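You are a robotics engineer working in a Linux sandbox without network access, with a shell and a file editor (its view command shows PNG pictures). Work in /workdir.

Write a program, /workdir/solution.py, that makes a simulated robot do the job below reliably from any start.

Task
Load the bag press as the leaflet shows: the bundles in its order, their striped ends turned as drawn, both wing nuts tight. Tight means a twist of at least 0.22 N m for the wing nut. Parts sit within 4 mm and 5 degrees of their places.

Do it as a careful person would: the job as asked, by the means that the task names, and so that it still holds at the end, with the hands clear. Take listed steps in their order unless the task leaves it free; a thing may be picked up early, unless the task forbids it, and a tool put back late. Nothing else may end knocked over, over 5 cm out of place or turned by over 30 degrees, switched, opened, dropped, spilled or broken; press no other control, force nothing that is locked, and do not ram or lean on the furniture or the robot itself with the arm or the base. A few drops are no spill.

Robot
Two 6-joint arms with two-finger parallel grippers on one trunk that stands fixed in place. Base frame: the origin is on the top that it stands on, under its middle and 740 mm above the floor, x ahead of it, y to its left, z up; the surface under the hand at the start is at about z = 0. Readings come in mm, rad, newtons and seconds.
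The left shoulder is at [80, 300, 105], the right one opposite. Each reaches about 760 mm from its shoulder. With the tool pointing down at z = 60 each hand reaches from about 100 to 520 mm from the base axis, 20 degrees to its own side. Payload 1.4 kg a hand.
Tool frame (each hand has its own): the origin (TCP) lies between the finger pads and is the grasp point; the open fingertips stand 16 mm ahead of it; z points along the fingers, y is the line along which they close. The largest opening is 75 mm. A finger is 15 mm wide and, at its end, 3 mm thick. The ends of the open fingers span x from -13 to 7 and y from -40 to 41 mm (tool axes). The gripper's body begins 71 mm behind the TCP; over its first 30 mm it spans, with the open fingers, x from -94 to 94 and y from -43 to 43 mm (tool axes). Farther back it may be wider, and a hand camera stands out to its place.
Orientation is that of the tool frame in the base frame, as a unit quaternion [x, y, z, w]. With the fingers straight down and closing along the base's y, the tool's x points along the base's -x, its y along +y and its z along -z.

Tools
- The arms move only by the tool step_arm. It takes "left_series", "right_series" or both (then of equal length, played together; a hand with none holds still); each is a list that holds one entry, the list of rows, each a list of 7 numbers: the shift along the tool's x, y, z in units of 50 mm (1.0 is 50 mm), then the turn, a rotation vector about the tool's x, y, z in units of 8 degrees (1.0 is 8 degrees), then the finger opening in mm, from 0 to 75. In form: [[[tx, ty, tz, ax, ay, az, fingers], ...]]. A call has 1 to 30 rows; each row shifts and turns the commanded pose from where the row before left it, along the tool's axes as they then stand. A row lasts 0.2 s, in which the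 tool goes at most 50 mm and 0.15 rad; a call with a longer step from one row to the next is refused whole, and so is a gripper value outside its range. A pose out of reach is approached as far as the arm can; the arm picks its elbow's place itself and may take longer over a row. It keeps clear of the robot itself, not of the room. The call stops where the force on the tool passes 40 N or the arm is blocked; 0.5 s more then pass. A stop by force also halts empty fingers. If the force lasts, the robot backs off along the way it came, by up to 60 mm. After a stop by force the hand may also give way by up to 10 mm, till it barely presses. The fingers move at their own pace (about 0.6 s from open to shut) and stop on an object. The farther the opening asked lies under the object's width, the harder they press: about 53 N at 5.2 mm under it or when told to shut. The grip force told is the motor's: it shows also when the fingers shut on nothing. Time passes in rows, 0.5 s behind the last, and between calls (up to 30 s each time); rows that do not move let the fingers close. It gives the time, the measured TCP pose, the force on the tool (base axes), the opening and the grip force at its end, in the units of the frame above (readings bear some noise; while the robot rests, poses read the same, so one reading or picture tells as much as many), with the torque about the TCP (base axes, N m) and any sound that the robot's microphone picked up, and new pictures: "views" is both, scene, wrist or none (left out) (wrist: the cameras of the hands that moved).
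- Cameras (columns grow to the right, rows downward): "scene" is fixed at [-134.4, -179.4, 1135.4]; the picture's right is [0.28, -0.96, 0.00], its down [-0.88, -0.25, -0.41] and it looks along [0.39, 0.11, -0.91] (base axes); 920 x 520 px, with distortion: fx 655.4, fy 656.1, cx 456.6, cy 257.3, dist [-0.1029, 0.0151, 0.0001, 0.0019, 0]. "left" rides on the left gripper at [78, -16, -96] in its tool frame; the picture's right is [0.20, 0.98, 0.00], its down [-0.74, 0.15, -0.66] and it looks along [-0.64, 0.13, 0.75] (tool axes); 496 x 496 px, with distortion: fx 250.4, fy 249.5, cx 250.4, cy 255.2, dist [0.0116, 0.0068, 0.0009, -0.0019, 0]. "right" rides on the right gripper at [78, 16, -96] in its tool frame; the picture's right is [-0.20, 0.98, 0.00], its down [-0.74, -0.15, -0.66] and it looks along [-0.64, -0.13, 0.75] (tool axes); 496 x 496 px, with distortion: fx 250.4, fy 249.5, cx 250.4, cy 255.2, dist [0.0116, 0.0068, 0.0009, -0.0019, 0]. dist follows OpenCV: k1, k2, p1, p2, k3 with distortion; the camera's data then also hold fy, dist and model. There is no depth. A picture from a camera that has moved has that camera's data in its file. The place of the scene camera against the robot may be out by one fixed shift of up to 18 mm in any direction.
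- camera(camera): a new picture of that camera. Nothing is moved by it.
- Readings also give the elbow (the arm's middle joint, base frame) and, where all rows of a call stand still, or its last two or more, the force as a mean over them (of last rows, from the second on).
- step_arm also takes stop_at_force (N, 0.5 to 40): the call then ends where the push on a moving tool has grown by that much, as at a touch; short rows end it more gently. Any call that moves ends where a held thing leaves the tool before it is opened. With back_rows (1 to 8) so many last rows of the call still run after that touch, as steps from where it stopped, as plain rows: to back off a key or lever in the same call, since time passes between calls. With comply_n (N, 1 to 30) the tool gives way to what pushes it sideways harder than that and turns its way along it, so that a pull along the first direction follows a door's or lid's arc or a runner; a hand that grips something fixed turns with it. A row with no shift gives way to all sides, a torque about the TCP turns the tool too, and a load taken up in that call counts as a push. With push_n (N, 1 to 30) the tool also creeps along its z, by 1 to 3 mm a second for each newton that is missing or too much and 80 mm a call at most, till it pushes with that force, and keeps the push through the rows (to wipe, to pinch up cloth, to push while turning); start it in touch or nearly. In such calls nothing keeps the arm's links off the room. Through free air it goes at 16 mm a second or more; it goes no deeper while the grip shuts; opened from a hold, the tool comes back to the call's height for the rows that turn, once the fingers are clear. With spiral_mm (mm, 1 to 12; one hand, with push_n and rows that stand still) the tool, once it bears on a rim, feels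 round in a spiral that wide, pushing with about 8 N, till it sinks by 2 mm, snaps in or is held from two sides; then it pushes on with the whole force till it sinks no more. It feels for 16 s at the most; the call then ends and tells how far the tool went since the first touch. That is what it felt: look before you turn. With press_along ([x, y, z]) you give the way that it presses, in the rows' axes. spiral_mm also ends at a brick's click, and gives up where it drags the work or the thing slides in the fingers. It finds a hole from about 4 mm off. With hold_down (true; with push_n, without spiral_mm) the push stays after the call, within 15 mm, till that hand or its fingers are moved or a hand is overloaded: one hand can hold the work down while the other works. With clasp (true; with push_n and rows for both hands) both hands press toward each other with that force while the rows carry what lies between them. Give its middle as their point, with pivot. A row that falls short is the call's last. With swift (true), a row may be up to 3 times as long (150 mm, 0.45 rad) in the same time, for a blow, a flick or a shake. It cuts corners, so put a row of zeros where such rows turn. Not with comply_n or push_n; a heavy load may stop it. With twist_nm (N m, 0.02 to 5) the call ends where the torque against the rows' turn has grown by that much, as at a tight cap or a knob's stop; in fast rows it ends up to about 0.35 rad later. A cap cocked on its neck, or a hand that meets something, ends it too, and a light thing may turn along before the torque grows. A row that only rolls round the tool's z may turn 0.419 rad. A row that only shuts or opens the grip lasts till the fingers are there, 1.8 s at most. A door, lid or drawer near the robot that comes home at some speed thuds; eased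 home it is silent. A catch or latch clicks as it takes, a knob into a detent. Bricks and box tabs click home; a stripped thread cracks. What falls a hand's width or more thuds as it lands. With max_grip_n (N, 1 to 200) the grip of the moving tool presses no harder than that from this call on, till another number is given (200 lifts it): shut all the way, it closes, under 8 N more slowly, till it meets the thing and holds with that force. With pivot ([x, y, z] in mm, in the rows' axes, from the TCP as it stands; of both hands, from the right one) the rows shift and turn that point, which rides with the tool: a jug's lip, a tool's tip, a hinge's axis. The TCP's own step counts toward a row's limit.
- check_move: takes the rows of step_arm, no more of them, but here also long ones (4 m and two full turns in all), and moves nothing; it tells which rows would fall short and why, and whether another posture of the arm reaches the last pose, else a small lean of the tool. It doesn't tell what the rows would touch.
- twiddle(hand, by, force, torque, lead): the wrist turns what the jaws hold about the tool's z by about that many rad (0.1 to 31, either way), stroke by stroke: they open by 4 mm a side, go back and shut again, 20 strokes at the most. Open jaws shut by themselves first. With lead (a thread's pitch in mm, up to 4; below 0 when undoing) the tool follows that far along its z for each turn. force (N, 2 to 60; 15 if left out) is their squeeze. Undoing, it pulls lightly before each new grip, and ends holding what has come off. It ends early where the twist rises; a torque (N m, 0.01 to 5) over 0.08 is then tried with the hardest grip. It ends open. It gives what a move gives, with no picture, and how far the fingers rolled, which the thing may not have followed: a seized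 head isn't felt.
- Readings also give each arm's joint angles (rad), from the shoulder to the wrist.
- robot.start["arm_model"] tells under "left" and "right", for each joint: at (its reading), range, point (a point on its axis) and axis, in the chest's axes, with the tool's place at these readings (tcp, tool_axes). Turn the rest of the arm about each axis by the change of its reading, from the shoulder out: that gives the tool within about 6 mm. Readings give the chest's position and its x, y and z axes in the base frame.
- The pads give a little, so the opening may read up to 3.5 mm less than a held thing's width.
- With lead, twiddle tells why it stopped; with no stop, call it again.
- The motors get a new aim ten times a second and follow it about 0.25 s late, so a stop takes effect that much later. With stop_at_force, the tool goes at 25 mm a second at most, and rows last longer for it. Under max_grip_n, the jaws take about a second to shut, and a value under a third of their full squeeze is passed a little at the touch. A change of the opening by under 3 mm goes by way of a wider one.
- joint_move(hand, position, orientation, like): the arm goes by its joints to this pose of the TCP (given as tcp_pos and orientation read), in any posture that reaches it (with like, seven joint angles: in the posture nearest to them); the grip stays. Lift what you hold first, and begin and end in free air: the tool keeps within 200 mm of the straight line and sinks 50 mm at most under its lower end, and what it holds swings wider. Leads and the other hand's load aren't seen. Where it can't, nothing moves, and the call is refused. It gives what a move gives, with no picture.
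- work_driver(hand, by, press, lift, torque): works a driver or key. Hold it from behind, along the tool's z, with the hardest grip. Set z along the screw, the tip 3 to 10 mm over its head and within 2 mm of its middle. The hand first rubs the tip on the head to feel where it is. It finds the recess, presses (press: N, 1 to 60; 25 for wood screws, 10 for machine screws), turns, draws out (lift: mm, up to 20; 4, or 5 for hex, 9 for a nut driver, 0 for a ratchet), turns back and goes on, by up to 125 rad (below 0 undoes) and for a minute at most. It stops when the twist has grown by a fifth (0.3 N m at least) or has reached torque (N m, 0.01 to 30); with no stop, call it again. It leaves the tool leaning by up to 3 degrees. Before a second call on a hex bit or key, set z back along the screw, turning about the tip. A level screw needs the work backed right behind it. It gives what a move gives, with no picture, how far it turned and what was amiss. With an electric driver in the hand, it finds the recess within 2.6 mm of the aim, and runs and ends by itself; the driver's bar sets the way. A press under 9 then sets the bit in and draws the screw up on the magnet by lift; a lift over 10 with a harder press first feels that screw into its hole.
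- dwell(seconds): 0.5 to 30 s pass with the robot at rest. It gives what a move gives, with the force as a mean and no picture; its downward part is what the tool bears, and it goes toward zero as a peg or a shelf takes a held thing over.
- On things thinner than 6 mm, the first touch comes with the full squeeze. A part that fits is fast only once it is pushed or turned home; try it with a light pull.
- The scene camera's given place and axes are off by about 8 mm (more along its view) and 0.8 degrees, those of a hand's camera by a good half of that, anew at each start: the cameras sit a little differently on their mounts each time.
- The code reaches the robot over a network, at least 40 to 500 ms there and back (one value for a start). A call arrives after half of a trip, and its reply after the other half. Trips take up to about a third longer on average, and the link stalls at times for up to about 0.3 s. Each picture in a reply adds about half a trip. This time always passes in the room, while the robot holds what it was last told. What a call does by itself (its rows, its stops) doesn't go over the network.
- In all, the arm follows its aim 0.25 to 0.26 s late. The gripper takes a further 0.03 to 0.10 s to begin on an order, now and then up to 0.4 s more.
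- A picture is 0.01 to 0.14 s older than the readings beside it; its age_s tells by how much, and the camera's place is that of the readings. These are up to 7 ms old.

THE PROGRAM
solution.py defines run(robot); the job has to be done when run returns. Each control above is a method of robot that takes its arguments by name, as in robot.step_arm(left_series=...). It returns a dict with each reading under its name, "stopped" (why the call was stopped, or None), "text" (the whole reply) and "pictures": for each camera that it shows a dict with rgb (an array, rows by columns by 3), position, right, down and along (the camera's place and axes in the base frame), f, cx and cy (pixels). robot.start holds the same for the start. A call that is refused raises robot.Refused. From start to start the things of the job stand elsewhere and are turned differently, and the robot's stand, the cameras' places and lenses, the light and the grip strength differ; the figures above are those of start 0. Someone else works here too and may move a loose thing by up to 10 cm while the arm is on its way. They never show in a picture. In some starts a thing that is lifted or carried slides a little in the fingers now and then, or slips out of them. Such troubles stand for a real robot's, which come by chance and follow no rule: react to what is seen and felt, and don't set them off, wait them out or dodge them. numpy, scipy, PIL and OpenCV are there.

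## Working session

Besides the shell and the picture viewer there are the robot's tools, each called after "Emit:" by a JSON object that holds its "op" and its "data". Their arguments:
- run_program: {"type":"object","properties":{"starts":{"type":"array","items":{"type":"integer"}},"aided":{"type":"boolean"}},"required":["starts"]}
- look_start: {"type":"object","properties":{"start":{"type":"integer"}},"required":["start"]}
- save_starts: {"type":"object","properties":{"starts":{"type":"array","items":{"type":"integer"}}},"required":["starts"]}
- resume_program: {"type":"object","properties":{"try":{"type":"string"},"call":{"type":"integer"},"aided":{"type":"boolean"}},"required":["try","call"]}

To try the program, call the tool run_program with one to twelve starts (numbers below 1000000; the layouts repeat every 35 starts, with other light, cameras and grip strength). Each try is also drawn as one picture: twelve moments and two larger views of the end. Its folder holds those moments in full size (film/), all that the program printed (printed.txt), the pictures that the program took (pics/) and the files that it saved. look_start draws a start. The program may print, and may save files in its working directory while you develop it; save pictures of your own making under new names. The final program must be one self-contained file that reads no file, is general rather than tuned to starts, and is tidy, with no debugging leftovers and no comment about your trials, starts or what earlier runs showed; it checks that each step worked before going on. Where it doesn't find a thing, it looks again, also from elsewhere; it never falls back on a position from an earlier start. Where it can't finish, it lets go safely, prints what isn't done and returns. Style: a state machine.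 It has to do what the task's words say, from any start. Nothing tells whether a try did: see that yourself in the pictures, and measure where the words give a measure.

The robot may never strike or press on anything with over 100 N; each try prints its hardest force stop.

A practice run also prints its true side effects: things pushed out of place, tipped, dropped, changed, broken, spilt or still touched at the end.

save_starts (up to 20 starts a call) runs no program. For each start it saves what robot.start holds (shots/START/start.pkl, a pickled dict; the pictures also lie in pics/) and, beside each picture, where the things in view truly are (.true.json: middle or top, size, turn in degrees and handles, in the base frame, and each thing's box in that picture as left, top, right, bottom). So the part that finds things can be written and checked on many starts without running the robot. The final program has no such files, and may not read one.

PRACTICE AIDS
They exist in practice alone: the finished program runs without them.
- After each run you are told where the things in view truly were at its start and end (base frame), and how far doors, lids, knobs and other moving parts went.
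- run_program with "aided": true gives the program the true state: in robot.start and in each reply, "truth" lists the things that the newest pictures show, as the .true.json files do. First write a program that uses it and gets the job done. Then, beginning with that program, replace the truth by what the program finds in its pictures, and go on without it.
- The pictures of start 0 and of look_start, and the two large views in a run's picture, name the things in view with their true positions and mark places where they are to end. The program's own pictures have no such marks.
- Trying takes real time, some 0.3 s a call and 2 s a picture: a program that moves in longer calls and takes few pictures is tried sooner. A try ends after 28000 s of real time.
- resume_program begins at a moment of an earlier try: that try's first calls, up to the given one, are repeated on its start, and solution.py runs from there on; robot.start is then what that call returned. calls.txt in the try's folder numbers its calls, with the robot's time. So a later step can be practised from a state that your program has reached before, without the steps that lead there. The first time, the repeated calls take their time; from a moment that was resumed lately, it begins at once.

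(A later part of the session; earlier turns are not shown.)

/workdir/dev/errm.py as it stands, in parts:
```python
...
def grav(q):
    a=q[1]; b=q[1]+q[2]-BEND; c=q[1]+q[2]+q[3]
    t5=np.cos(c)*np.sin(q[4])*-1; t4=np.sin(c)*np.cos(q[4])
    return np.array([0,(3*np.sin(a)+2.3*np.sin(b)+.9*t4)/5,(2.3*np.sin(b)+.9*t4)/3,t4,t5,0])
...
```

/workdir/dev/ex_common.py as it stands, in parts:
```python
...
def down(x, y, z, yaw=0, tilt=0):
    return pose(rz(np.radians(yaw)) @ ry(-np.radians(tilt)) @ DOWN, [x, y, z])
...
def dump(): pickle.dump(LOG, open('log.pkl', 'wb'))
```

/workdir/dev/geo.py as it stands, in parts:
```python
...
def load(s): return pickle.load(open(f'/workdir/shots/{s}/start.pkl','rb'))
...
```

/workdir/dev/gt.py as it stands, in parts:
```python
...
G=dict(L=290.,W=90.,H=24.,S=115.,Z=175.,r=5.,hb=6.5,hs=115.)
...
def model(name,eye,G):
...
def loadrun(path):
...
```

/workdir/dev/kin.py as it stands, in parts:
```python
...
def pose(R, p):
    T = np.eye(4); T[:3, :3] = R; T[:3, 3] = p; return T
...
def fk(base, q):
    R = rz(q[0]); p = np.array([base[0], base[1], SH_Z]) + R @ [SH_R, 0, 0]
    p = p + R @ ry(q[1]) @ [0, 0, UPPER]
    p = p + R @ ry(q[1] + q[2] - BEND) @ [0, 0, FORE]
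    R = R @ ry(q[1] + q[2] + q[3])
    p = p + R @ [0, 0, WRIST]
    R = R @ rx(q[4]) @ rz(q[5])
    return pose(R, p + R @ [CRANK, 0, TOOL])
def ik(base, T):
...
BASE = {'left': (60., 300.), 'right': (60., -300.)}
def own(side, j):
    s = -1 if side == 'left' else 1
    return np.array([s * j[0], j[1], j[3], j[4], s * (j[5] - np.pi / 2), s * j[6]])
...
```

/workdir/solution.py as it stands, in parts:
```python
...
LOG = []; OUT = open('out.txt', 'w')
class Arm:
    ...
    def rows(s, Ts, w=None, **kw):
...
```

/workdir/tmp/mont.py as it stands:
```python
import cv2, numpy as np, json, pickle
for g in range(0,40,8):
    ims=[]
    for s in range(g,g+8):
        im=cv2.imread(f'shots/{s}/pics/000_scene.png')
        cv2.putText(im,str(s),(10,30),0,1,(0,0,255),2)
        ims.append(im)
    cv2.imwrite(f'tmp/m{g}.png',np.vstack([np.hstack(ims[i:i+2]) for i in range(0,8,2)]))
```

View /workdir/start0/pics/000_scene.png

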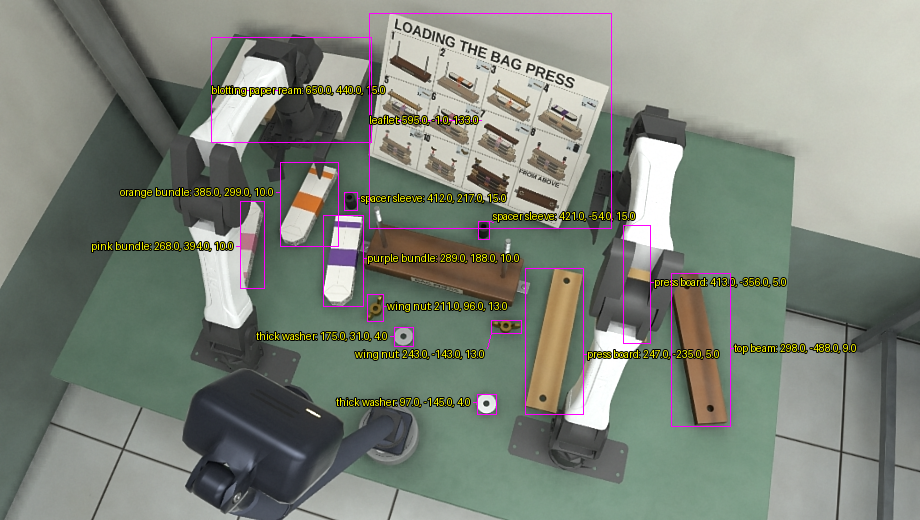

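```bash
cd /workdir; cat dev/mont.py dev/crop.py dev/gt.py dev/ba.py dev/errm.py dev/errm2.py dev/ex2.py dev/geo.py; ls runs/005_start0 runs/005_start0/pics | head -30; ls runs/004_start0/pics
```

```text
import sys, cv2, numpy as np, os
out, ncol, sc = sys.argv[1], int(sys.argv[2]), float(sys.argv[3]); ims=[]
for f in sys.argv[4:]:
    im=cv2.imread(f); im=cv2.resize(im,None,fx=sc,fy=sc,interpolation=cv2.INTER_AREA if sc<1 else cv2.INTER_CUBIC); cv2.putText(im,os.path.basename(f)[:-4],(4,14),0,.5,(0,255,255),1); ims.append(im)
h=max(i.shape[0] for i in ims); w=max(i.shape[1] for i in ims)
ims=[cv2.copyMakeBorder(i,0,h-i.shape[0],0,w-i.shape[1],0) for i in ims]
while len(ims)%ncol: ims.append(ims[0]*0)
cv2.imwrite(out,np.vstack([np.hstack(ims[i:i+ncol]) for i in range(0,len(ims),ncol)]))
import sys, cv2, numpy as np
# out ncol size  file:cx:cy:half ...
out,ncol,S=sys.argv[1],int(sys.argv[2]),int(sys.argv[3]); ims=[]
for a in sys.argv[4:]:
    f,cx,cy,h=a.split(':'); cx,cy,h=int(cx),int(cy),int(h); im=cv2.imread(f); k=S/(2*h)
    M=np.array([[k,0,-k*(cx-h)],[0,k,-k*(cy-h)]]); c=cv2.warpAffine(im,M,(S,S),flags=cv2.INTER_CUBIC)
    c=(255*(c/255.)**0.75).astype(np.uint8)
    st=10 if h<=60 else 20 if h<=120 else 50
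    for u in range((cx-h)//st*st+st,cx+h,st): x=int(k*(u-cx+h)); cv2.line(c,(x,0),(x,6),(0,255,255)); cv2.putText(c,str(u),(x-10,18),0,.35,(0,255,255))
    for v in range((cy-h)//st*st+st,cy+h,st): y=int(k*(v-cy+h)); cv2.line(c,(0,y),(6,y),(0,255,255)); cv2.putText(c,str(v),(8,y+4),0,.35,(0,255,255))
    ims.append(c)
while len(ims)%ncol: ims.append(ims[0]*0)
cv2.imwrite(out,np.vstack([np.hstack(ims[i:i+ncol]) for i in range(0,len(ims),ncol)]))
import sys; sys.path.insert(0,'/workdir/dev')
from vis1 import *
np.set_printoptions(precision=2,suppress=True,linewidth=200)
G=dict(L=290.,W=90.,H=24.,S=115.,Z=175.,r=5.,hb=6.5,hs=115.)
WOOD=['pine','oak']; ANY=NAMES
def model(name,eye,G):
    if name=='press board': return [(*prism_edges(rect(270,54),0,9,eye),WOOD,['table'])]+[(*hole_edges(np.array([s*G['hs'],0]),G['hb'],9),WOOD,ANY) for s in(1,-1)]
    if name=='top beam': return [(*prism_edges(rect(280,54),0,18,eye),WOOD,['table'])]
    if name=='thick washer': return [(*ring_edges(np.zeros(2),17,0,8,eye),['grey','black'],['table'])]
    if name=='spacer sleeve': return [(*side_edges(np.zeros(2),11,np.arange(3,28,4),eye),['grey','black'],['table'])]
    if 'bundle' in name:
        P,D=prism_edges(rect(180,52),0,20,eye); k=(P[:,0]>-60)&(P[:,2]>10); return [(P[k],D[k],['grey','orange','purple','pink'],['table'])]
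    if name=='press':
        o=[(*prism_edges(rect(G['L'],G['W']),0,G['H'],eye,step=np.hypot(G['L'],0)/35.5),WOOD,['table'])]
        for s in(1,-1):
            c=np.array([s*G['S'],0]); o.append((*side_edges(c,G['r'],np.r_[np.arange(30,70,6),G['Z']-np.arange(4,34,4)],eye),['grey','black'],WOOD+['table']))
            P,D=ring_edges(c,G['r']-1,-1,G['Z'],eye,12); k=P[:,2]>0; o.append((P[k],D[k],['grey'],WOOD+['table']))
        return o
    return []
def gather(S,T,objs,reach,G):
    out=[]
    for j,(name,O) in enumerate(objs):
        M=inv(T)@O
        if M[2,3]<-50 or np.linalg.norm(M[:3,3])>650: continue
        for e,(P,D,a,b) in enumerate(model(name,inv(M)[:3,3],G)):
            if len(P)==0: continue
            r=reach if len(P)!=16 else min(reach,3)
            if len(P)==16 and reach>5: continue
            f,n,ok=find_edges(S,M,P,D,a,b,r)
            if ok.any(): out.append((j,e,P[ok],f[ok],n[ok]))
    return out
def fitcam(S,T,objs,G,reaches=(20,12,8,5,3,2)):
    for reach in reaches:
        ob=gather(S,T,objs,reach,G)
        if not ob: return T,0,9
        X=np.vstack([apply(objs[j][1],P) for j,e,P,f,n in ob]); f=np.vstack([o[3] for o in ob]); n=np.vstack([o[4] for o in ob])
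        fun=lambda x: np.r_[((S.project(apply(inv(T@twist(x)),X))-f)*n).sum(1),x[:3]/20,x[3:]/.1]
        r=least_squares(fun,np.zeros(6),loss='cauchy',f_scale=max(reach/5,.5),x_scale=[1,1,1,.005,.005,.005],max_nfev=15); T=T@twist(r.x)
    return T,int((abs(r.fun)<1).sum()),np.median(abs(r.fun))
def coarse(S,T,objs):
    pts=[];tone=[]
    for name,O in objs:
        dims={'press board':(270,54,9,'pine'),'top beam':(280,54,18,'oak'),'press':(290,90,24,'oak'),'thick washer':(24,24,8,'grey'),'wing nut':(40,10,14,'brass')}.get(name) or ((34,48,20,name.split()[0]) if 'bundle' in name else None)
        if not dims: continue
        l,w,h,t=dims; g=np.array([[x,y,h] for x in np.linspace(-l/2+4,l/2-4,10 if l>100 else 5) for y in np.linspace(-w/2+4,w/2-4,3)])
        pts.append(apply(O,g)); tone+=[NAMES.index(t)]*len(g)
    X=np.vstack(pts); tone=np.array(tone); best=(-1e9,None)
    for c in np.arange(-.12,.121,.03):
      for dz in (-15,0,15):
        T1=pose(T[:3,:3]@rz(c),T[:3,3]+[0,0,dz]); Y=apply(inv(T1),X); k=Y[:,2]>30; uv=S.project(Y[k])
        sh=np.array([(a,b) for a in range(-48,49,4) for b in range(-48,49,4)]); U=(uv[None]+sh[:,None]).round().astype(int)
        ins=(U>=0).all(2)&(U<496).all(2); lab=S.label[np.clip(U[...,1],0,495),np.clip(U[...,0],0,495)]
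        sc=((lab==tone[k])*ins).sum(1)-((lab==0)*ins).sum(1)*.7; i=sc.argmax()
        if sc[i]>best[0]: best=(sc[i],T1@pose(rot([sh[i,1]/320,-sh[i,0]/320,0]),[0,0,0]))
    return best[1]
def draw(S,T,objs,G,sc=1):
    im=cv2.resize(np.clip(S.rgb,0,255).astype(np.uint8)[...,::-1],None,fx=sc,fy=sc,interpolation=cv2.INTER_CUBIC)
    for name,O in objs:
        M=inv(T)@O
        for P,D,a,b in model(name,inv(M)[:3,3],G):
            Y=apply(M,P)
            for u in S.project(Y[Y[:,2]>20]): cv2.circle(im,tuple(((u+.5)*sc-.5).round().astype(int).tolist()),1,(0,0,255),-1)
    return im
def loadrun(path):
    L=pickle.load(open(path+'/log.pkl','rb')); th={}
    for _,_,r in L:
        for t in r.get('truth') or []: th[(t['name'],tuple(t['centre']))]=t
    objs=[(t['name'],flat(*t['centre'][:2],np.radians(t['yaw']))) for t in th.values() if t['name'] not in('leaflet','blotting paper ream')]
    V=[(sd,Shot(r['pictures'][sd]),own(sd,r[sd+'_joint angles']),r) for sd,_,r in L if sd in r['pictures']]
    sc=[Shot(r['pictures']['scene']) for sd,_,r in L if 'scene' in r['pictures']][0]
    # press from scene
    n,cc,st,ce=cv2.connectedComponentsWithStats((sc.label==3).astype(np.uint8)); best=None
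    for i in range(1,n):
        if st[i,4]<1500: continue
        v,u=np.nonzero(cc==i); d=sc.rays(np.c_[u,v])@sc.T[:3,:3].T; X=sc.T[:3,3]+d*((20-sc.T[2,3])/d[:,2:3])
        if abs(X[:,1].mean())<150 and X[:,0].mean()<450: best=X.mean(0)
    objs.append(('press',flat(best[0],best[1],np.pi/2)))
    return objs,V,sc
if __name__=='__main__':
    objs,V,sc=loadrun(sys.argv[1]); ims=[]; out=[]
    for sd,S,q,r in V:
        T=coarse(S,S.read,objs); T,n,m=fitcam(S,T,objs[:-1],G); out.append((T,n,m))
        E=inv(S.read)@T; print(sd[0],n,round(m,2),T[:3,3]-S.read[:3,3],np.degrees(rotvec(T[:3,:3]@S.read[:3,:3].T)),end=' | ' if len(out)%2 else '\n'); ims.append(draw(S,T,objs,G)[:380])
    pickle.dump(out,open(sys.argv[1]+'/gt0.pkl','wb'))
    cv2.imwrite('/workdir/tmp/a.png',np.vstack([np.hstack([ims[j] for j in js]) for js in ((2,5,9),(25,30,35))]))
from gt import *
import scipy.sparse as sp
from scipy.sparse.linalg import spsolve
def ba(objs,V,Ts,G,reach,keys,fixcam=False):
    no,nv=len(objs),len(V); N=3*no+6*nv+len(keys); blocks=[]
    for i,(sd,S,q,r) in enumerate(V):
        for j,(name,O) in enumerate(objs):
            M=inv(Ts[i])@O
            if M[2,3]<-50 or np.linalg.norm(M[:3,3])>650: continue
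            eye=inv(M)[:3,3]; m0=model(name,eye,G); mk=[model(name,eye,{**G,k:G[k]+.001}) for k in keys]
            for e,(P,D,a,b) in enumerate(m0):
                if len(P)==0: continue
                f,n,ok=find_edges(S,M,P,D,a,b,reach if name=='press' else min(reach,2.5))
                if not ok.any(): continue
                dP=[(m[e][0]-P)[ok]/.001 if m[e][0].shape==P.shape else P[ok]*0 for m in mk]
                P,f,n=P[ok],f[ok],n[ok]; res=lambda M,P:((S.project(apply(M,P))-f)*n).sum(1); r0=res(M,P); J=np.zeros((len(P),N))
                for k in range(6):
                    x=np.zeros(6); x[k]=1e-3 if k<3 else 1e-6; J[:,3*no+6*i+k]=(res(inv(twist(x))@M,P)-r0)/x[k]
                for k,kk in enumerate((0,1,5)):
                    x=np.zeros(6); x[kk]=1e-3 if k<2 else 1e-6; J[:,3*j+k]=(res(M@twist(x),P)-r0)/x[kk]
                for k in range(len(keys)): J[:,3*no+6*nv+k]=(res(M,P+np.clip(dP[k],-2,2)*1e-3)-r0)/1e-3
                blocks.append((sp.csr_matrix(J),r0))
    J=sp.vstack([b[0] for b in blocks]).tocsr(); r0=np.concatenate([b[1] for b in blocks]); x=np.zeros(N)
    pr=np.r_[np.concatenate([[1/.3,1/.3,1/.005] if n!='press' else [.01,.01,1] for n,O in objs]),np.tile([.02]*3+[5]*3,nv)*(1e4 if fixcam else 1),[.01]*len(keys)]**2
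    for it in range(8):
        r=r0+J@x; w=1/(1+(r/max(reach/5,.4))**2)/.3**2/4
        x=spsolve((J.T@sp.diags(w)@J+sp.diags(pr)).tocsc(),-J.T@(w*r0))
    objs=[(n,O@flat(*x[3*j:3*j+3])) for j,(n,O) in enumerate(objs)]
    Ts=[T@twist(x[3*no+6*i:3*no+6*i+6]) for i,T in enumerate(Ts)]
    G={**G,**{k:G[k]+x[3*no+6*nv+i] for i,k in enumerate(keys)}}
    return objs,Ts,G,np.median(abs(r0+J@x))
if __name__=='__main__':
  for path in sys.argv[1:]:
    objs,V,sc=loadrun(path); Ts=[]
    for sd,S,q,r in V: Ts.append(fitcam(S,coarse(S,S.read,objs),objs[:-1],G)[0])
    g=dict(G)
    for reach,keys,fx in ((25,[],1),(15,['L','W'],1),(10,['L','W','H','S'],1),(10,['L','W','H','S','Z'],1),(5,list(G),0),(3,list(G),0),(2,list(G),0),(2,list(G),0)):
        objs,Ts,g,m=ba(objs,V,Ts,g,reach,keys,fx)
    print(path,round(m,3),{k:round(float(v),2) for k,v in g.items()},objs[-1][1][:2,3],np.degrees(rotvec(objs[-1][1][:3,:3]))[2])
    pickle.dump((objs,Ts,g),open(path+'/gt.pkl','wb'))
    cv2.imwrite('/workdir/tmp/a.png',np.vstack([np.hstack([draw(V[j][1],Ts[j],objs,g)[:330] for j in js]) for js in ((2,5,9),(25,30,35))]))
from gt import *
def nominal(sd,V): 
    Ms=[inv(fk(BASE[sd],q))@S.read for s,S,q,r in V if s==sd]
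    return pose(Rot.from_matrix([M[:3,:3] for M in Ms]).mean().as_matrix(),np.mean([M[:3,3] for M in Ms],0))
def grav(q):
    a=q[1]; b=q[1]+q[2]-BEND; c=q[1]+q[2]+q[3]
    t5=np.cos(c)*np.sin(q[4])*-1; t4=np.sin(c)*np.cos(q[4])
    return np.array([0,(3*np.sin(a)+2.3*np.sin(b)+.9*t4)/5,(2.3*np.sin(b)+.9*t4)/3,t4,t5,0])
for path in sys.argv[1:] if __name__=="__main__" else []:
    _,V,sc=loadrun(path); objs,Ts,g=pickle.load(open(path+'/gt.pkl','rb'))
    for sd in BASE:
        C=nominal(sd,V); D=[(ik(BASE[sd],S.read@inv(C)),T) for (s,S,q,r),T in zip(V,Ts) if s==sd]
        if path==sys.argv[1]: print(sd,C[:3,3],rotvec(C[:3,:3]).round(4).tolist(), np.std([ik(BASE[sd],S.read@inv(C))-q for s,S,q,r in V if s==sd],0)*1000)
        dirs=[np.zeros(6)]+[np.sign(b[0]-a[0]) for a,b in zip(D,D[1:])]
        for nm,use in (('off',[0]),('off+mount',[0,1]),('+grav',[0,1,2]),('+lash',[0,1,2,3]),('+base',[0,1,2,3,4])):
            def f(x,full=False):
                p=np.zeros((5,6)); p[use]=x.reshape(-1,6); o=[]
                for (q,T),dr in zip(D,dirs):
                    P=twist(p[4])@fk(BASE[sd],q+p[0]+p[2]*grav(q)+p[3]*dr)@twist(p[1])@C; o.append(np.r_[T[:3,3]-P[:3,3],np.degrees(rotvec(T[:3,:3]@P[:3,:3].T))*5])
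                return (np.array(o),p) if full else np.r_[np.ravel(o),p[0]/.1,p[1,:3]/10,p[1,3:]/.05,p[2]/.1,p[3]/.1,p[4,:3]/5,p[4,3:]/.02]
            r=least_squares(f,np.zeros(6*len(use)),x_scale='jac',loss='soft_l1'); o,p=f(r.x,True); s=np.median(abs(o),0)*1.48
            if nm!='off':print(path[-7:],sd,nm,'mm',s[:3],'deg',s[3:]/5)
            if nm=='+lash': print('    off',np.degrees(p[0]),'mount',p[1,:3],np.degrees(p[1,3:]),'\n    grav',np.degrees(p[2]),'lash',np.degrees(p[3]))
from gt import *
from errm import nominal, grav
def fk2(base,q,link):
    R = rz(q[0]); p = np.array([base[0], base[1], SH_Z]) + R @ [SH_R, 0, 0]
    R=R@rx(link[2])
    p = p + R @ ry(q[1]) @ [0, 0, UPPER+link[0]]
    p = p + R @ ry(q[1] + q[2] - BEND) @ [0, 0, FORE+link[1]]
    R = R @ ry(q[1] + q[2] + q[3])@rz(link[3])
    p = p + R @ [0, link[5], WRIST]
    R = R @ rx(q[4]) @ry(link[4])@ rz(q[5])
    return pose(R, p + R @ [CRANK, 0, TOOL])
for path in ['runs/005_start0','runs/005_start1','runs/005_start3','runs/005_start12']:
    _,V,sc=loadrun(path); objs,Ts,g=pickle.load(open(path+'/gt.pkl','rb'))
    for sd in BASE:
        C=nominal(sd,V); D=[(q,T) for (s,S,q,r),T in zip(V,Ts) if s==sd]; B=flat(*BASE[sd],0)
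        dirs=[np.zeros(6)]+[np.sign(b[0]-a[0]) for a,b in zip(D,D[1:])]
        for nm,use in (('nograv',[0,1,4]),('base',[0,1,2,4]),('+lash',[0,1,2,3,4]),('+link',[0,1,2,3,4,5])):
            def f(x,full=False):
                p=np.zeros((6,6)); p[use]=x.reshape(-1,6); o=[]
                for (q,T),dr in zip(D,dirs):
                    P=B@twist(p[4])@fk2((0,0),q+p[0]+p[2]*grav(q)+p[3]*dr,p[5])@twist(p[1])@C; o.append(np.r_[T[:3,3]-P[:3,3],np.degrees(rotvec(T[:3,:3]@P[:3,:3].T))*5])
                return (np.array(o),p) if full else np.r_[np.ravel(o)*2,p[0]/.05,p[1,:3]/4,p[1,3:]/.01,p[2]/.05,p[3]/.01,p[4,:3]/3,p[4,3:]/[.02,.02,1e-4],p[5]/[2,2,.01,.01,.01,2]]
            r=least_squares(f,np.zeros(6*len(use)),x_scale='jac',loss='soft_l1'); o,p=f(r.x,True); s=np.median(abs(o),0)*1.48
            print(path[-7:],sd,nm,round(r.cost),end=' | ')
            if nm=='+link': print('\n    off',np.degrees(p[0]),'mount',p[1,:3],np.degrees(p[1,3:]),'base',p[4,:3],np.degrees(p[4,3:5]),'\n    grav',np.degrees(p[2]),'lash',np.degrees(p[3]),'link',p[5]*[1,1,57,57,57,1])
def look(A, target, z, yaw, tilt, side=0):
    # TCP at height z such that target appears 22 deg from the tool axis
    R = rz(np.radians(yaw)) @ ry(-np.radians(tilt)) @ rx(np.radians(side)) @ DOWN
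    d = R @ [-np.sin(.3), 0, np.cos(.3)]; c = R @ [78, 0, -96]
    k = (target[2] - z - c[2]) / d[2]
    return pose(R, np.array(target) - k * d - c)
def run(robot):
    L, R = Arm(robot, 'left'), Arm(robot, 'right')
    rng = np.random.default_rng(1)
    up = lambda A: A.line(down(380, A.base[1], 230, 0, 25))
    up(L); up(R)
    L.go(down(150, 520, 200, 60, 15)); R.go(down(150, -520, 200, -60, 15), views='scene')
    for A, sg in ((L, 1), (R, -1)):
        n = 0
        while n < 22:
            tg = [rng.uniform(200, 350), sg * rng.uniform(-50, 350), 0]
            T = look(A, tg, rng.uniform(205, 260), np.degrees(np.arctan2(tg[1] - A.base[1], tg[0] - 60)) + rng.uniform(-100, 100), rng.uniform(-15, 30), rng.uniform(-25, 25))
            q = ik(A.base, T)
            if q is None or (q < LO + .05).any() or (q > HI - .05).any() or T[0, 3] > 400 or T[0, 3] < 170: continue
            A.go(T, hold=1, views='wrist'); n += 1
        A.go(down(150, sg * 520, 200, sg * 60, 15))
    dump()
import numpy as np, cv2, pickle, json
from scipy.spatial.transform import Rotation as Rot
def load(s): return pickle.load(open(f'/workdir/shots/{s}/start.pkl','rb'))
def things(s):
    T={}
    for c in ('scene','left','right'):
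        for t in json.load(open(f'/workdir/shots/{s}/pics/000_{c}.true.json'))['things']:
            T[(t['name'],tuple(t['centre']))]=t
    return list(T.values())
def camR(p): return np.array([p['right'],p['down'],p['along']],float).T
def proj(p,X,R=None,t=None):
    R=camR(p) if R is None else R; t=np.array(p['position'],float) if t is None else t
    Y=(np.asarray(X,float)-t)@R
    x=Y[...,0]/Y[...,2]; y=Y[...,1]/Y[...,2]; k1,k2,p1,p2,k3=p['dist']; r=x*x+y*y
    d=1+k1*r+k2*r*r+k3*r**3
    return np.stack([p['f']*(x*d+2*p1*x*y+p2*(r+2*x*x))+p['cx'],p['fy']*(y*d+p1*(r+2*y*y)+2*p2*x*y)+p['cy']],-1)
def topview(p,z=0,x0=-100,x1=750,y0=-850,y1=800,s=4):
    X,Y=np.meshgrid(np.arange(x1,x0,-s),np.arange(y1,y0,-s),indexing='ij')
    uv=proj(p,np.stack([X,Y,np.full_like(X,z)],-1)).astype(np.float32)
    return cv2.remap(p['rgb'],uv[...,0],uv[...,1],cv2.INTER_LINEAR)
runs/005_start0:
calls.txt
film
film.png
gt.pkl
gt0.pkl
log.pkl
pics
printed.txt
solution.py

runs/005_start0/pics:
000_left.json
000_left.png
000_right.json
000_right.png
000_scene.json
000_scene.png
005_scene.json
005_scene.png
006_left.json
006_left.png
008_left.json
008_left.png
009_left.json
009_left.png
010_left.json
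010_left.png
012_left.json
012_left.png
000_left.json
000_left.png
000_right.json
000_right.png
000_scene.json
000_scene.png
029_left.json
029_left.png
029_scene.json
029_scene.png
030_right.json
030_right.png
031_right.json
031_right.png
031_scene.json
031_scene.png
032_right.json
032_right.png
033_right.json
033_right.png
034_right.json
034_right.png
035_right.json
035_right.png
037_right.json
037_right.png
040_right.json
040_right.png
041_right.json
041_right.png
041_scene.json
041_scene.png
042_right.json
042_right.png
043_right.json
043_right.png
044_left.json
044_left.png
046_left.json
046_left.png
047_left.json
047_left.png
048_left.json
048_left.png
049_left.json
049_left.png
```

```bash
cd /workdir; python dev/mont.py tmp/a.png 3 1 runs/004_start0/pics/029_left.png runs/004_start0/pics/031_right.png runs/004_start0/pics/034_right.png runs/004_start0/pics/041_right.png runs/004_start0/pics/046_left.png runs/004_start0/pics/049_left.png; ls runs/004_start0/film runs/006_start1/pics
```

```text
runs/004_start0/film:
00_0s.png
01_5s.png
02_10s.png
03_16s.png
04_19s.png
05_23s.png
06_29s.png
07_35s.png
08_39s.png
09_46s.png
10_51s.png
11_51s.png

runs/006_start1/pics:
000_left.json
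000_left.png
000_right.json
000_right.png
000_scene.json
000_scene.png
004_right.json
004_right.png
004_scene.json
004_scene.png
006_right.json
006_right.png
009_right.json
009_right.png
011_right.json
011_right.png
014_right.json
014_right.png
016_right.json
016_right.png
020_right.json
020_right.png
022_right.json
022_right.png
025_right.json
025_right.png
027_right.json
027_right.png
030_right.json
030_right.png
```

View /workdir/tmp/a.png

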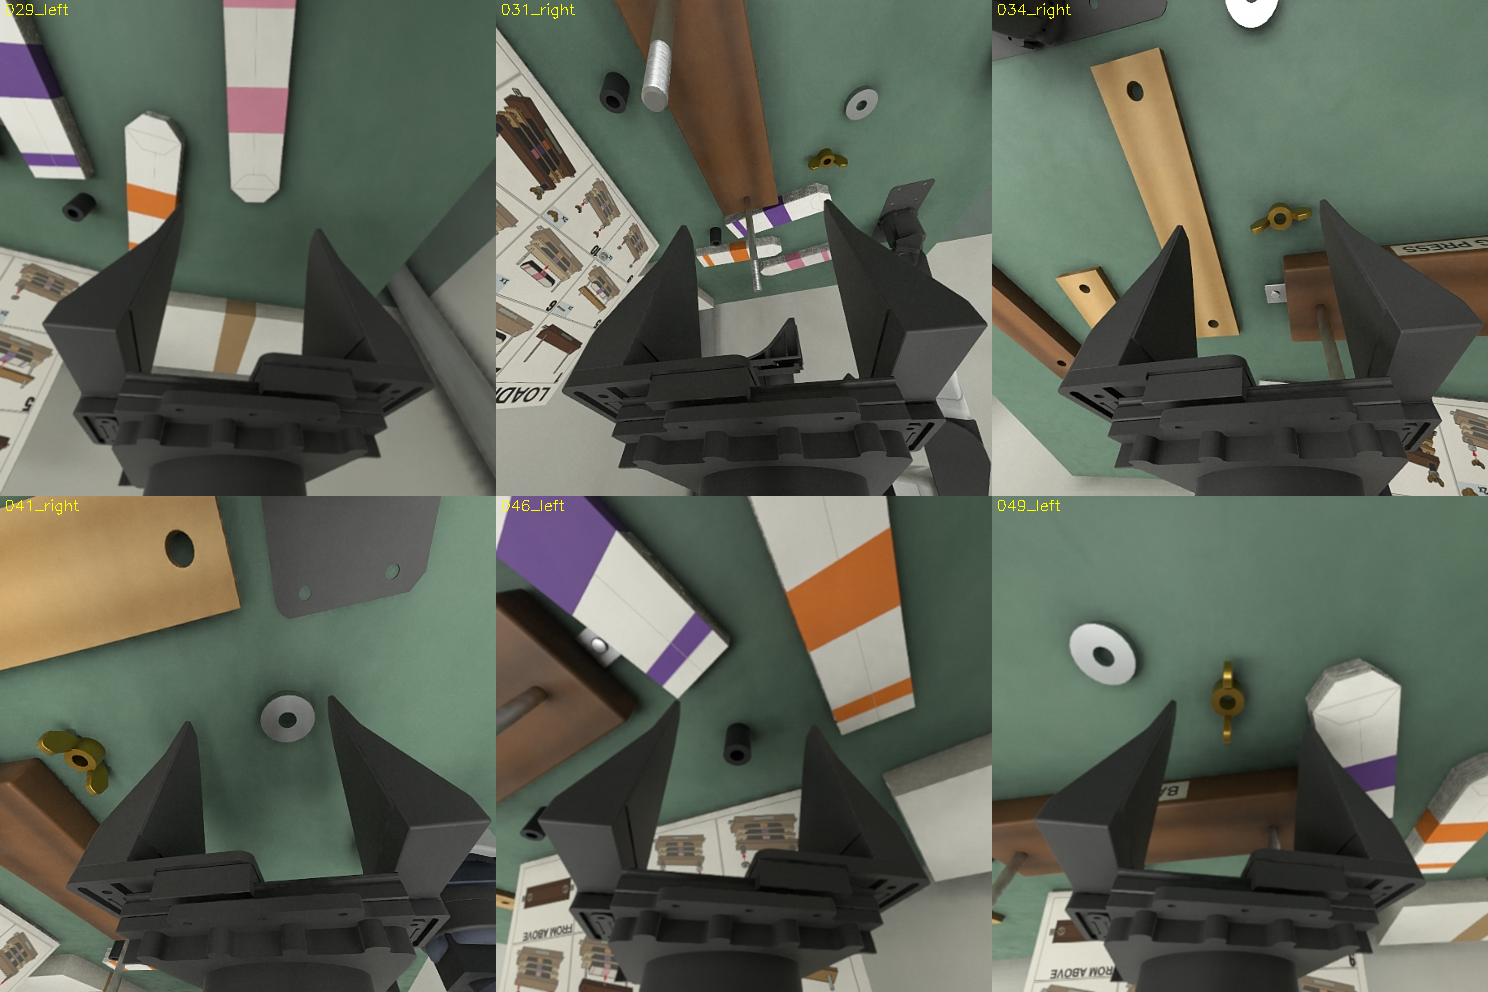

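```bash
cd /workdir; cat > tmp/t.py <<'E'
import sys; sys.path.insert(0,'dev')
from kin import *
from errm import grav
np.set_printoptions(precision=2,suppress=True,linewidth=200)
for s in (0,1,3,12):
    L=pickle.load(open(f'runs/005_start{s}/log.pkl','rb'))
    for sd in BASE:
        D=[(ik(BASE[sd],c),ik(BASE[sd],pose(fk(BASE[sd],own(sd,r[sd+'_joint angles']))[:3,:3],r[sd+'_tcp_pos']))) for s_,c,r in L if s_==sd]
        C=np.array([d[0] for d in D]);Q=np.array([d[1] for d in D]); dq=np.diff(C,axis=0); e=(Q-C)[1:]*1000; G=np.array([grav(q) for q in Q[1:]])
        o=[]
        for j in range(6):
            k=abs(dq[:,j])>.03; A=np.c_[np.sign(dq[k,j]),np.ones(k.sum()),G[k,j]]; x=np.linalg.lstsq(A,e[k,j],rcond=None)[0]; o.append((*x,np.median(abs(A@x-e[k,j]))*1.48))
        o=np.array(o); print(s,sd[0],'dead',o[:,0],'c',o[:,1],'g',o[:,2],'res',o[:,3])
r=L[5][2]; print(r['text']); print(r['truth'][:2])
E
python tmp/t.py
```

```text
0 l dead [ 1.43 -1.43 -1.08 -5.44 -3.42 -5.56] c [-1.11 -0.14 13.63  1.94 -0.51 -0.25] g [  0.    -0.32 -13.99  -7.43  -3.99   0.  ] res [2.71 5.09 5.02 2.74 1.62 3.38]
0 r dead [-0.56 -0.31 -0.34 -3.37 -4.34 -7.31] c [ -3.31   1.71 -14.56  -5.11  -1.4   -4.28] g [  0.    -3.94  16.36  17.16 -10.3    0.  ] res [4.37 3.05 4.1  3.63 2.43 2.94]
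1 l dead [ 1.65 -1.87 -1.77 -1.8  -3.83 -5.97] c [ -0.7    0.46 -43.62  -5.44  -0.3    1.95] g [ 0.   -4.38 57.1  16.49 -6.96  0.  ] res [4.58 3.29 4.3  1.84 2.68 5.58]
1 r dead [-0.26 -2.18 -1.23 -5.43 -4.54 -3.51] c [-2.64 -3.12 14.54  9.3  -0.8  -2.22] g [  0.     1.67 -13.76 -38.29  -4.15   0.  ] res [3.43 4.31 6.79 3.67 2.74 5.02]
3 l dead [-0.16 -3.27 -1.96 -4.76 -3.25 -3.8 ] c [ -0.43  -6.42 -30.9    0.91   0.47   0.05] g [  0.    13.9   40.99  -7.84 -11.98   0.  ] res [3.42 2.99 4.08 3.64 3.29 5.49]
3 r dead [-0.24 -0.77 -2.18 -4.43 -3.76 -4.58] c [-2.08 -0.96 41.82 -3.53 -0.12 -3.17] g [  0.    -5.17 -48.45   3.36  -3.76   0.  ] res [3.8  4.3  4.39 2.77 2.21 4.67]
12 l dead [-0.11 -1.   -1.88 -2.86 -2.68 -5.66] c [-2.08 -0.28 21.61 -4.68 -0.58 -1.35] g [  0.     0.69 -24.58  14.59  -5.47   0.  ] res [3.17 3.57 5.88 2.49 2.72 3.91]
12 r dead [-1.55 -0.63 -0.54 -1.84 -4.33 -4.91] c [ -0.14   0.06 -64.97  -1.63  -0.66  -0.83] g [ 0.   -5.09 82.2   9.04 -6.98  0.  ] res [2.46 3.05 3.7  4.28 2.26 3.98]
t: 15.2
left_tcp_pos: [298.5, 163.2, 218.4]
left_orientation: [0.898, 0.422, 0.07, 0.101]
left_force: [0.8, -2.9, 2.1]
left_ft_torque: [0.04, 0.01, 0.06]
left_gripper_width: 75.0
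left_gripper_force: 0.1
left_joint angles: [0.709, -0.168, 0.0, 1.637, 1.429, 1.614, -1.56]
left_elbow: [42.0, 316.0, 364.9]
right_tcp_pos: [150.3, -520.1, 200.9]
right_orientation: [0.496, 0.858, -0.069, 0.113]
right_force: [0.5, -1.9, 0.5]
right_ft_torque: [-0.07, 0.03, 0.01]
right_gripper_width: 75.0
right_gripper_force: 0.0
right_joint angles: [-1.178, -0.164, 0.0, 1.658, 1.381, 1.543, -0.126]
right_elbow: [51.1, -279.0, 366.1]
left joints allow a turn about the tool's z of: [0.349, -3.84]
chest position: [0.2, 0.1, 105.0]
chest axes: [[1.0, 0.0, 0.0], [0.0, 1.0, 0.0], [0.0, 0.0, 1.0]]
[{'name': 'orange bundle', 'centre': [300.0, 331.0, 10.0], 'size': [180.0, 52.0, 20.0], 'yaw': 10.0, 'tilt': 0, 'foot_top_z': [0.0, 20.0]}, {'name': 'press board', 'centre': [325.0, -237.0, 5.0], 'size': [270.0, 54.0, 9.0], 'yaw': -2.0, 'tilt': 0, 'foot_top_z': [0.0, 9.0]}]
```

```bash
mkdir -p /workdir/src && cd /workdir && cat > src/a_geometry.py <<'E'
import itertools

import cv2
import numpy as np
from scipy.spatial import ConvexHull
from scipy.spatial.transform import Rotation

# ------------------------------------------------------------------------------------------
# Geometry.  Lengths are in mm, angles in rad; a pose is a 4 x 4 matrix, or a stack of them.
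# ------------------------------------------------------------------------------------------

DEG = np.pi / 180
UP = np.array([0., 0., 1.])


def shift(x=0., y=0., z=0.):
    x, y, z = np.broadcast_arrays(x, y, z)
    T = np.tile(np.eye(4), x.shape + (1, 1))
    T[..., :3, 3] = np.stack([x, y, z], -1)
    return T


def spin(axis, angle):
    """The turn about the x (0), y (1) or z (2) axis."""
    i, j = (axis + 1) % 3, (axis + 2) % 3
    T = np.tile(np.eye(4), np.shape(angle) + (1, 1))
    T[..., i, i] = T[..., j, j] = np.cos(angle)
    T[..., j, i] = np.sin(angle)
    T[..., i, j] = -np.sin(angle)
    return T


def flat(x, y, yaw, z=0.):
    return shift(x, y, z) @ spin(2, yaw)


def pose(R, p):
    T = np.eye(4)
    T[:3, :3], T[:3, 3] = R, p
    return T


def twist(v):
    """The pose of a shift v[:3] and a rotation vector v[3:]."""
    return pose(cv2.Rodrigues(np.array(v[3:], float))[0], v[:3])


def untwist(T):
    return np.r_[T[:3, 3], Rotation.from_matrix(T[:3, :3]).as_rotvec()]


def inv(T):
    out = np.zeros_like(T)
    out[..., :3, :3] = np.swapaxes(T[..., :3, :3], -1, -2)
    out[..., :3, 3:] = -out[..., :3, :3] @ T[..., :3, 3:]
    out[..., 3, 3] = 1
    return out


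def apply(T, points):
    return np.asarray(points, float) @ np.swapaxes(T[..., :3, :3], -1, -2) + (T[:3, 3] if T.ndim == 2 else T[..., None, :3, 3])


def norm(v):
    return np.linalg.norm(v, axis=-1)


def unit(v):
    return v / (norm(v)[..., None] + 1e-12)


def wrap(angle, period=2 * np.pi):
    return (angle + period / 2) % period - period / 2


def yaw_of(T):
    return np.arctan2(T[1, 0], T[0, 0])


def lean_of(T):
    return np.arccos(np.clip(T[2, 2], -1, 1))


def gap(A, B):
    """The distance and the angle between two poses."""
    v = untwist(inv(A) @ B)
    return norm(v[:3]), norm(v[3:])


def between(A, B, step, turn=0.1):
    """Poses along the straight way from A to B, without A."""
    v = untwist(inv(A) @ B)
    n = int(max(norm(v[:3]) / step, norm(v[3:]) / turn)) + 1
    return np.array([A @ twist(v * k / n) for k in range(1, n + 1)])


def grid(*axes):
    return np.array(list(itertools.product(*axes)), float)


DOWN = spin(1, np.pi)


def aim(point, yaw, tilt=0., roll=0.):
    """The tool at point, facing yaw (away from its camera), its fingers tilted forward from straight down."""
    point = np.asarray(point, float)
    return flat(point[..., 0], point[..., 1], yaw, point[..., 2]) @ spin(1, -tilt) @ spin(0, roll) @ DOWN


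E
cat > src/b_kinematics.py <<'E'
from a_geometry import *
# ------------------------------------------------------------------------------------------
# The arms' kinematics, and a model of how the true hand and its camera differ from the readings.
# Joints: base yaw, shoulder, elbow, wrist pitch, wrist side, roll.
# ------------------------------------------------------------------------------------------

SIDES = ('left', 'right')
FOOT = {'left': flat(60., 300., 0.), 'right': flat(60., -300., 0.)}
CAMERA = {'left': twist([78.2, -16.3, -96.4, -0.5991, -0.4886, 1.3024]),
          'right': twist([78.3, 16.0, -95.6, -0.5146, -0.6307, 1.6906])}
SHOULDER, UPPER_ARM, FOREARM, WRIST, HAND, CRANK, ELBOW_BEND = (20., 105.), 264., 252.2, 74., 166.3, 44., 0.24
JOINT_LOW = np.array([-2.58, -1.535, 0.035, -1.535, -1.535, -2.059])
JOINT_HIGH = np.array([2.58, 2.059, 3.054, 1.535, 1.535, 2.059])


def links(q):
    """The frames of shoulder, elbow, wrist, wrist side joint and tool, from the arm's foot."""
    q = np.moveaxis(q, -1, 0)
    shoulder = spin(2, q[0]) @ shift(SHOULDER[0], 0, SHOULDER[1]) @ spin(1, q[1])
    elbow = shoulder @ shift(z=UPPER_ARM) @ spin(1, q[2] - ELBOW_BEND)
    wrist = elbow @ shift(z=FOREARM) @ spin(1, q[3] + ELBOW_BEND)
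    side = wrist @ shift(z=WRIST) @ spin(0, q[4])
    return shoulder, elbow, wrist, side, side @ spin(2, q[5]) @ shift(CRANK, 0, HAND)


def joints_for(T):
    """The joints that put the tool at T, from the arm's foot; NaN where T is out of reach."""
    W = (T @ [-CRANK, 0, -HAND, 1])[..., :3]
    yaw = np.arctan2(W[..., 1], W[..., 0])
    L = spin(2, -yaw) @ T
    pitch = np.arctan2(L[..., 0, 2], L[..., 2, 2]) % (2 * np.pi)
    side = -np.arcsin(np.clip(L[..., 1, 2], -1, 1))
    M = spin(0, -side) @ spin(1, -pitch) @ L
    r = norm(W[..., :2]) - SHOULDER[0] - WRIST * np.sin(pitch)
    h = W[..., 2] - SHOULDER[1] - WRIST * np.cos(pitch)
    c = (r * r + h * h - UPPER_ARM ** 2 - FOREARM ** 2) / (2 * UPPER_ARM * FOREARM)
    elbow = np.arccos(np.where(abs(c) <= 1, c, np.nan))
    shoulder = np.arctan2(r, h) - np.arctan2(FOREARM * np.sin(elbow), UPPER_ARM + FOREARM * np.cos(elbow))
    elbow = elbow + ELBOW_BEND
    return np.stack([yaw, shoulder, elbow, pitch - shoulder - elbow, side, np.arctan2(M[..., 1, 0], M[..., 0, 0])], -1)


def slack(q):
    """How far the joints are from their nearest limit; negative beyond it or out of reach."""
    return np.nan_to_num(np.minimum(q - JOINT_LOW, JOINT_HIGH - q).min(-1), nan=-1.)


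def weight_on_joints(q):
    """The arm's own weight as a torque on each joint, scaled to about one."""
    upper, fore, hand = q[..., 1], q[..., 1] + q[..., 2] - ELBOW_BEND, q[..., 1:4].sum(-1)
    wrist = np.sin(hand) * np.cos(q[..., 4])
    elbow = 2.3 * np.sin(fore) + 0.9 * wrist
    return np.stack([0 * hand, (3 * np.sin(upper) + elbow) / 5, elbow / 3, wrist, -np.cos(hand) * np.sin(q[..., 4]), 0 * hand], -1)


class ArmModel:
    """Errors of one arm: its foot's place, its joints' zeros, their sag under weight and its camera's mount."""
    SPREAD = np.r_[10, 4, 4, 0.01, 0.02, 1e-4, [0.05] * 6, 1e-4, [0.02] * 4, 1e-4, [5] * 3, [0.006] * 3]

    def __init__(self, side, errors=np.zeros(24)):
        self.side, self.errors = side, errors
        self.foot = FOOT[side] @ twist(errors[:6])
        self.mount = twist(errors[18:]) @ CAMERA[side]

    def bend(self, q):
        return self.errors[6:12] + self.errors[12:18] * weight_on_joints(q)

    def frames(self, q):
        return [self.foot @ T for T in links(q + self.bend(q))]

    def tool(self, q):
        return self.frames(q)[-1]

    def camera(self, q):
        return self.tool(q) @ self.mount

    def joints(self, T):
        q = true = joints_for(inv(self.foot) @ T)
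        for _ in range(2):
            q = true - self.bend(q)
        return q


def read_joints(reply, side):
    j, sign = reply[side + '_joint angles'], -1 if side == 'left' else 1
    q = np.array([sign * j[0], j[1], j[3], j[4], sign * (j[5] - np.pi / 2), sign * j[6]])
    fine = joints_for(inv(FOOT[side]) @ pose(links(q)[-1][:3, :3], reply[side + '_tcp_pos']))
    return fine if abs(fine - q).max() < 0.01 else q


E
cat > dev/build.py <<'E'
import sys,re
out=[]
for f in sys.argv[2:]:
    out.append(''.join(l for l in open(f) if not re.match(r'from [a-z]_\w+ import',l)))
open(sys.argv[1],'w').write(''.join(out))
E
cat > tmp/t.py <<'E'
import sys; sys.path[:0]=['dev','src']
import pickle, gt
from b_kinematics import *
from scipy.optimize import least_squares
np.set_printoptions(precision=2,suppress=True,linewidth=200)
CAL={}
for s in (0,1,3,12):
    path=f'runs/005_start{s}'; _,V,sc=gt.loadrun(path); objs,Ts,g=pickle.load(open(path+'/gt.pkl','rb')); CAL[s]={'objs':objs}
    for sd in SIDES:
        Q=np.array([read_joints(r,sd) for s_,S,q,r in V if s_==sd]); T=np.array([T for v,T in zip(V,Ts) if v[0]==sd])
        def f(x): return np.r_[np.ravel([untwist(D)/np.r_[[.4]*3,[.0012]*3] for D in inv(ArmModel(sd,x*ArmModel.SPREAD).camera(Q))@T]),x]
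        r=least_squares(f,np.zeros(24),loss='soft_l1'); e=r.x*ArmModel.SPREAD; CAL[s][sd]=e
        print(s,sd,round(r.cost),e[:3],e[3:5]/DEG,e[6:12]/DEG,e[13:17]/DEG,e[18:21],e[21:]/DEG)
    print(g,objs[-1][1][:2,3],yaw_of(objs[-1][1])/DEG)
pickle.dump(CAL,open('tmp/cal.pkl','wb'))
for n,O in CAL[0]['objs']: print(n,O[:2,3],yaw_of(O)/DEG)
E
python tmp/t.py
```

```text
0 left 72 [ 8.82  3.17 -2.63] [ 0.22 -0.88] [ 0.2   0.63 -0.52  1.89  0.75 -0.52] [ 0.27  0.5   0.45 -0.47] [ 2.03 -0.25 -8.74] [-0.26 -0.15 -0.01]
0 right 76 [14.88  0.79 -2.37] [-0.28 -0.66] [ 0.01  0.14 -0.1   3.57  0.78  0.64] [ 0.51  0.42  0.6  -0.55] [-2.35 -4.49 -6.46] [0.55 0.   0.02]
{'L': np.float64(290.14894302029296), 'W': np.float64(89.07704271622514), 'H': np.float64(28.246360599744165), 'S': np.float64(115.52838298469001), 'Z': np.float64(176.32292848557108), 'r': np.float64(4.777041949203595), 'hb': np.float64(5.996943486946832), 'hs': np.float64(115.25347100019316)} [330.34  -0.  ] 89.94255189937358
1 left 82 [-0.39  1.07  0.48] [-0.16 -0.65] [-0.02 -0.02 -0.34 -0.4   0.06 -0.11] [ 0.82  0.67  0.69 -0.95] [ 0.02  1.1  -0.91] [-0.3  -0.15 -0.01]
1 right 88 [-4.67  1.07 -0.74] [ 0.14 -1.24] [ 0.53  0.47 -0.12 -1.51  1.8   0.34] [ 0.9   0.19  0.25 -0.65] [ 5.82  4.   -7.77] [-0.04 -0.29 -0.01]
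{'L': np.float64(290.86011320880255), 'W': np.float64(89.31518832020681), 'H': np.float64(27.904499564387116), 'S': np.float64(115.52571983605634), 'Z': np.float64(176.81974505407211), 'r': np.float64(4.152860735405815), 'hb': np.float64(5.811992631028372), 'hs': np.float64(115.32274647570677)} [330.59  50.26] 89.98025292696914
3 left 72 [-0.8   1.83 -0.65] [-0.05 -1.03] [ 0.16  0.77 -0.81 -0.31  0.51  0.41] [ 0.49  0.74  0.45 -0.65] [-1.64 -1.12  4.63] [-0.08  0.04  0.01]
3 right 74 [ 8.47  2.15 -1.03] [-0.08 -1.06] [-0.42  0.63  0.25  1.31 -0.47 -3.21] [ 0.3  -0.06  0.5  -0.8 ] [ 8.1   1.53 -4.86] [-0.06  0.09 -0.04]
{'L': np.float64(290.4175206024963), 'W': np.float64(89.11942813570452), 'H': np.float64(28.07308408583086), 'S': np.float64(115.51932010220293), 'Z': np.float64(176.0235514645997), 'r': np.float64(4.9703068733522855), 'hb': np.float64(5.7045187122367285), 'hs': np.float64(115.15776315360849)} [330.53  50.46] 89.99603064504137
12 left 96 [16.93  0.7  -7.08] [ 0.2  -1.11] [ 0.01  1.01 -1.03  4.16  0.14  0.22] [-0.09  0.62 -0.1  -0.44] [-1.12  2.71  0.1 ] [-0.58  0.03 -0.01]
12 right 456 [13.21  0.66 -8.97] [ 0.15 -0.54] [ 0.06  0.38 -1.72  4.21 -0.2  -3.04] [ 0.41  0.29 -0.27 -0.76] [ 1.85 -0.11 -9.19] [ 0.39 -0.07 -0.03]
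{'L': np.float64(289.8851046956078), 'W': np.float64(88.99962223079967), 'H': np.float64(28.09223461653281), 'S': np.float64(115.5156967859366), 'Z': np.float64(176.3135386050924), 'r': np.float64(4.485972671280563), 'hb': np.float64(5.605885281983275), 'hs': np.float64(115.12822641199122)} [330.6   -0.13] 90.04679897685966
orange bundle [385.11 300.39] -3.1046941607347205
press board [ 246.64 -235.84] -178.559898196508
purple bundle [289.3  189.37] 11.8824561946802
press board [ 413.33 -357.59] 5.892654122816001
pink bundle [267.8  394.94] -167.72277182866156
top beam [ 297.98 -489.77] -161.80518522671363
spacer sleeve [420.98 -54.38] 66.00001398813531
spacer sleeve [412.9  217.86] -17.999990195464143
thick washer [  96.41 -145.42] -83.00002792739089
thick washer [174.54  31.17] 167.0000027299266
wing nut [211.  96.] -10.0
wing nut [ 243. -143.] 100.0
press [330.34  -0.  ] 89.94255189937358
```

```bash
cd /workdir && cat > dev/xc.py <<'E'
from b_kinematics import *
import pickle
np.set_printoptions(precision=2, suppress=True, linewidth=200)
OUT = open('out.txt', 'w'); LOG = []
def say(*a): print(*a, file=OUT, flush=True)
class Arm:
    def __init__(s, robot, side, errors):
        s.robot, s.side, s.model = robot, side, ArmModel(side, np.array(errors)); s.r = robot.start; s.cmd = s.q.copy(); s.w = s.r[side + '_gripper_width']; s.fix = np.eye(4)
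    @property
    def q(s): return read_joints(s.r, s.side)
    @property
    def T(s): return s.model.tool(s.q)
    @property
    def C(s): return s.model.tool(s.cmd)
    def follow(s, qs, w=None, tag='', **kw):
        if w is not None: s.w = w
        qs = np.vstack([s.cmd, qs]); assert np.isfinite(qs).all(), 'reach'
        if slack(qs).min() < 0: say('LIMIT', slack(qs).min())
        Ts = links(qs)[-1]; rows = [[*map(float, untwist(D) / np.r_[[50] * 3, [8 * DEG] * 3]), float(s.w)] for D in inv(Ts[:-1]) @ Ts[1:]]
        for i in range(0, len(rows), 30):
            k = dict(kw)
            if i + 30 < len(rows): k.pop('views', None)
            s.r = s.robot.step_arm(**{s.side + '_series': [rows[i:i + 30]]}, **k)
            if s.r['stopped']: break
        s.cmd = qs[-1]; s.note(tag)
        if s.r['stopped']: s.cmd = s.q
        return s.r
    def note(s, tag=''):
        r = s.r; LOG.append((tag, s.side, s.cmd.copy(), r))
        say(tag, s.side[0], 't', r['t'], 'at', s.T[:3, 3], 'lag', s.T[:3, 3] - s.C[:3, 3], 'dq', np.round((s.q - s.cmd) * 1000).astype(int), 'F', np.array(r[s.side + '_force']), 'w', r[s.side + '_gripper_width'], r[s.side + '_gripper_force'], r['stopped'] or '', [l for l in r['text'].split('\n') if not l.startswith(('left', 'right', 'chest', 't:'))] or '')
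    def go(s, T, w=None, step=40, hold=0, **kw):
        a, b = s.cmd, s.model.joints(T); assert slack(b) > 0, ('unreachable', b)
        for n in range(1, 200):
            qs = np.linspace(a, b, n + 1); Ts = links(qs)[-1]
            if all(gap(A, B)[0] <= step and gap(A, B)[1] < .14 for A, B in zip(Ts, Ts[1:])): break
        return s.follow(np.vstack([qs[1:]] + [b] * hold), w, **kw)
    def line(s, T, w=None, step=30, hold=0, **kw):
        qs = s.model.joints(between(s.C, T, step)); return s.follow(np.vstack([qs] + [qs[-1]] * hold), w, **kw)
    def by(s, x=0, y=0, z=0, **kw): return s.line(shift(x, y, z) @ s.C, **kw)
    def grip(s, w, n=4, **kw): return s.follow(np.array([s.cmd] * n), w, **kw)
    def settle(s, T, tol=.3, n=5, **kw):
        goal = s.model.joints(T)
        for i in range(n):
            e = s.T[:3, 3] - T[:3, 3]
            if norm(e) < tol: break
            s.follow(np.array([s.cmd + (goal - s.q)] * 2), tag='settle %.2f' % norm(e), **kw)
    def pic(s): return s.robot.camera(camera=s.side)
def watch(A, target, yaw, tilt, dist, off=.35):
    R = aim([0, 0, 0], yaw * DEG, tilt * DEG); d = R[:3, :3] @ [-np.sin(off), 0, np.cos(off)]; c = R[:3, :3] @ CAMERA[A.side][:3, 3]
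    return shift(*(np.array(target) - dist * d - c)) @ R
def dump(): pickle.dump(LOG, open('log.pkl', 'wb'))
E
python - <<'E'
import pickle,numpy as np
C=pickle.load(open('/workdir/tmp/cal.pkl','rb'))
open('/workdir/dev/cal0.py','w').write('CAL='+repr({s:np.round(C[0][s],5).tolist() for s in('left','right')})+'\n')
E
cat > dev/x1.py <<'E'
def run(robot):
    L, R = Arm(robot, 'left', CAL['left']), Arm(robot, 'right', CAL['right'])
    try:
        R.go(aim([250, -330, 120], 0, 0), w=0, tag='go')
        # lag of slow moves
        for d in ((0,0,-10),(0,0,-10),(0,0,10),(10,0,0),(-10,0,0),(0,10,0),(0,-10,0),(1,0,0),(1,0,0),(1,0,0),(1,0,0),(-1,0,0),(-1,0,0),(-1,0,0),(-1,0,0)):
            R.by(*d, step=3, tag=str(d))
        T = aim([330, -330, 60], 0, 0); R.line(T, tag='line'); R.settle(T, .15, 7)
        R.line(aim([330, -330, 25], 0, 0), step=8, tag='low')
        for i in range(9): R.by(z=-2.5, hold=2, tag='down')
        R.by(z=40, tag='up', step=8)
        R.by(z=-45, step=3, stop_at_force=6, tag='touch')
        R.grip(0, 3, tag='still')
        R.by(z=30, tag='up', step=8)
        R.by(z=-25, step=8, tag='near')
        R.grip(0, 12, push_n=8, tag='push8')
        R.grip(0, 3, tag='still')
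        R.by(z=30, tag='up', step=8)
    finally: dump()
E
python dev/build.py solution.py src/a_geometry.py src/b_kinematics.py dev/xc.py dev/cal0.py dev/x1.py
```

```text
(no output)
```

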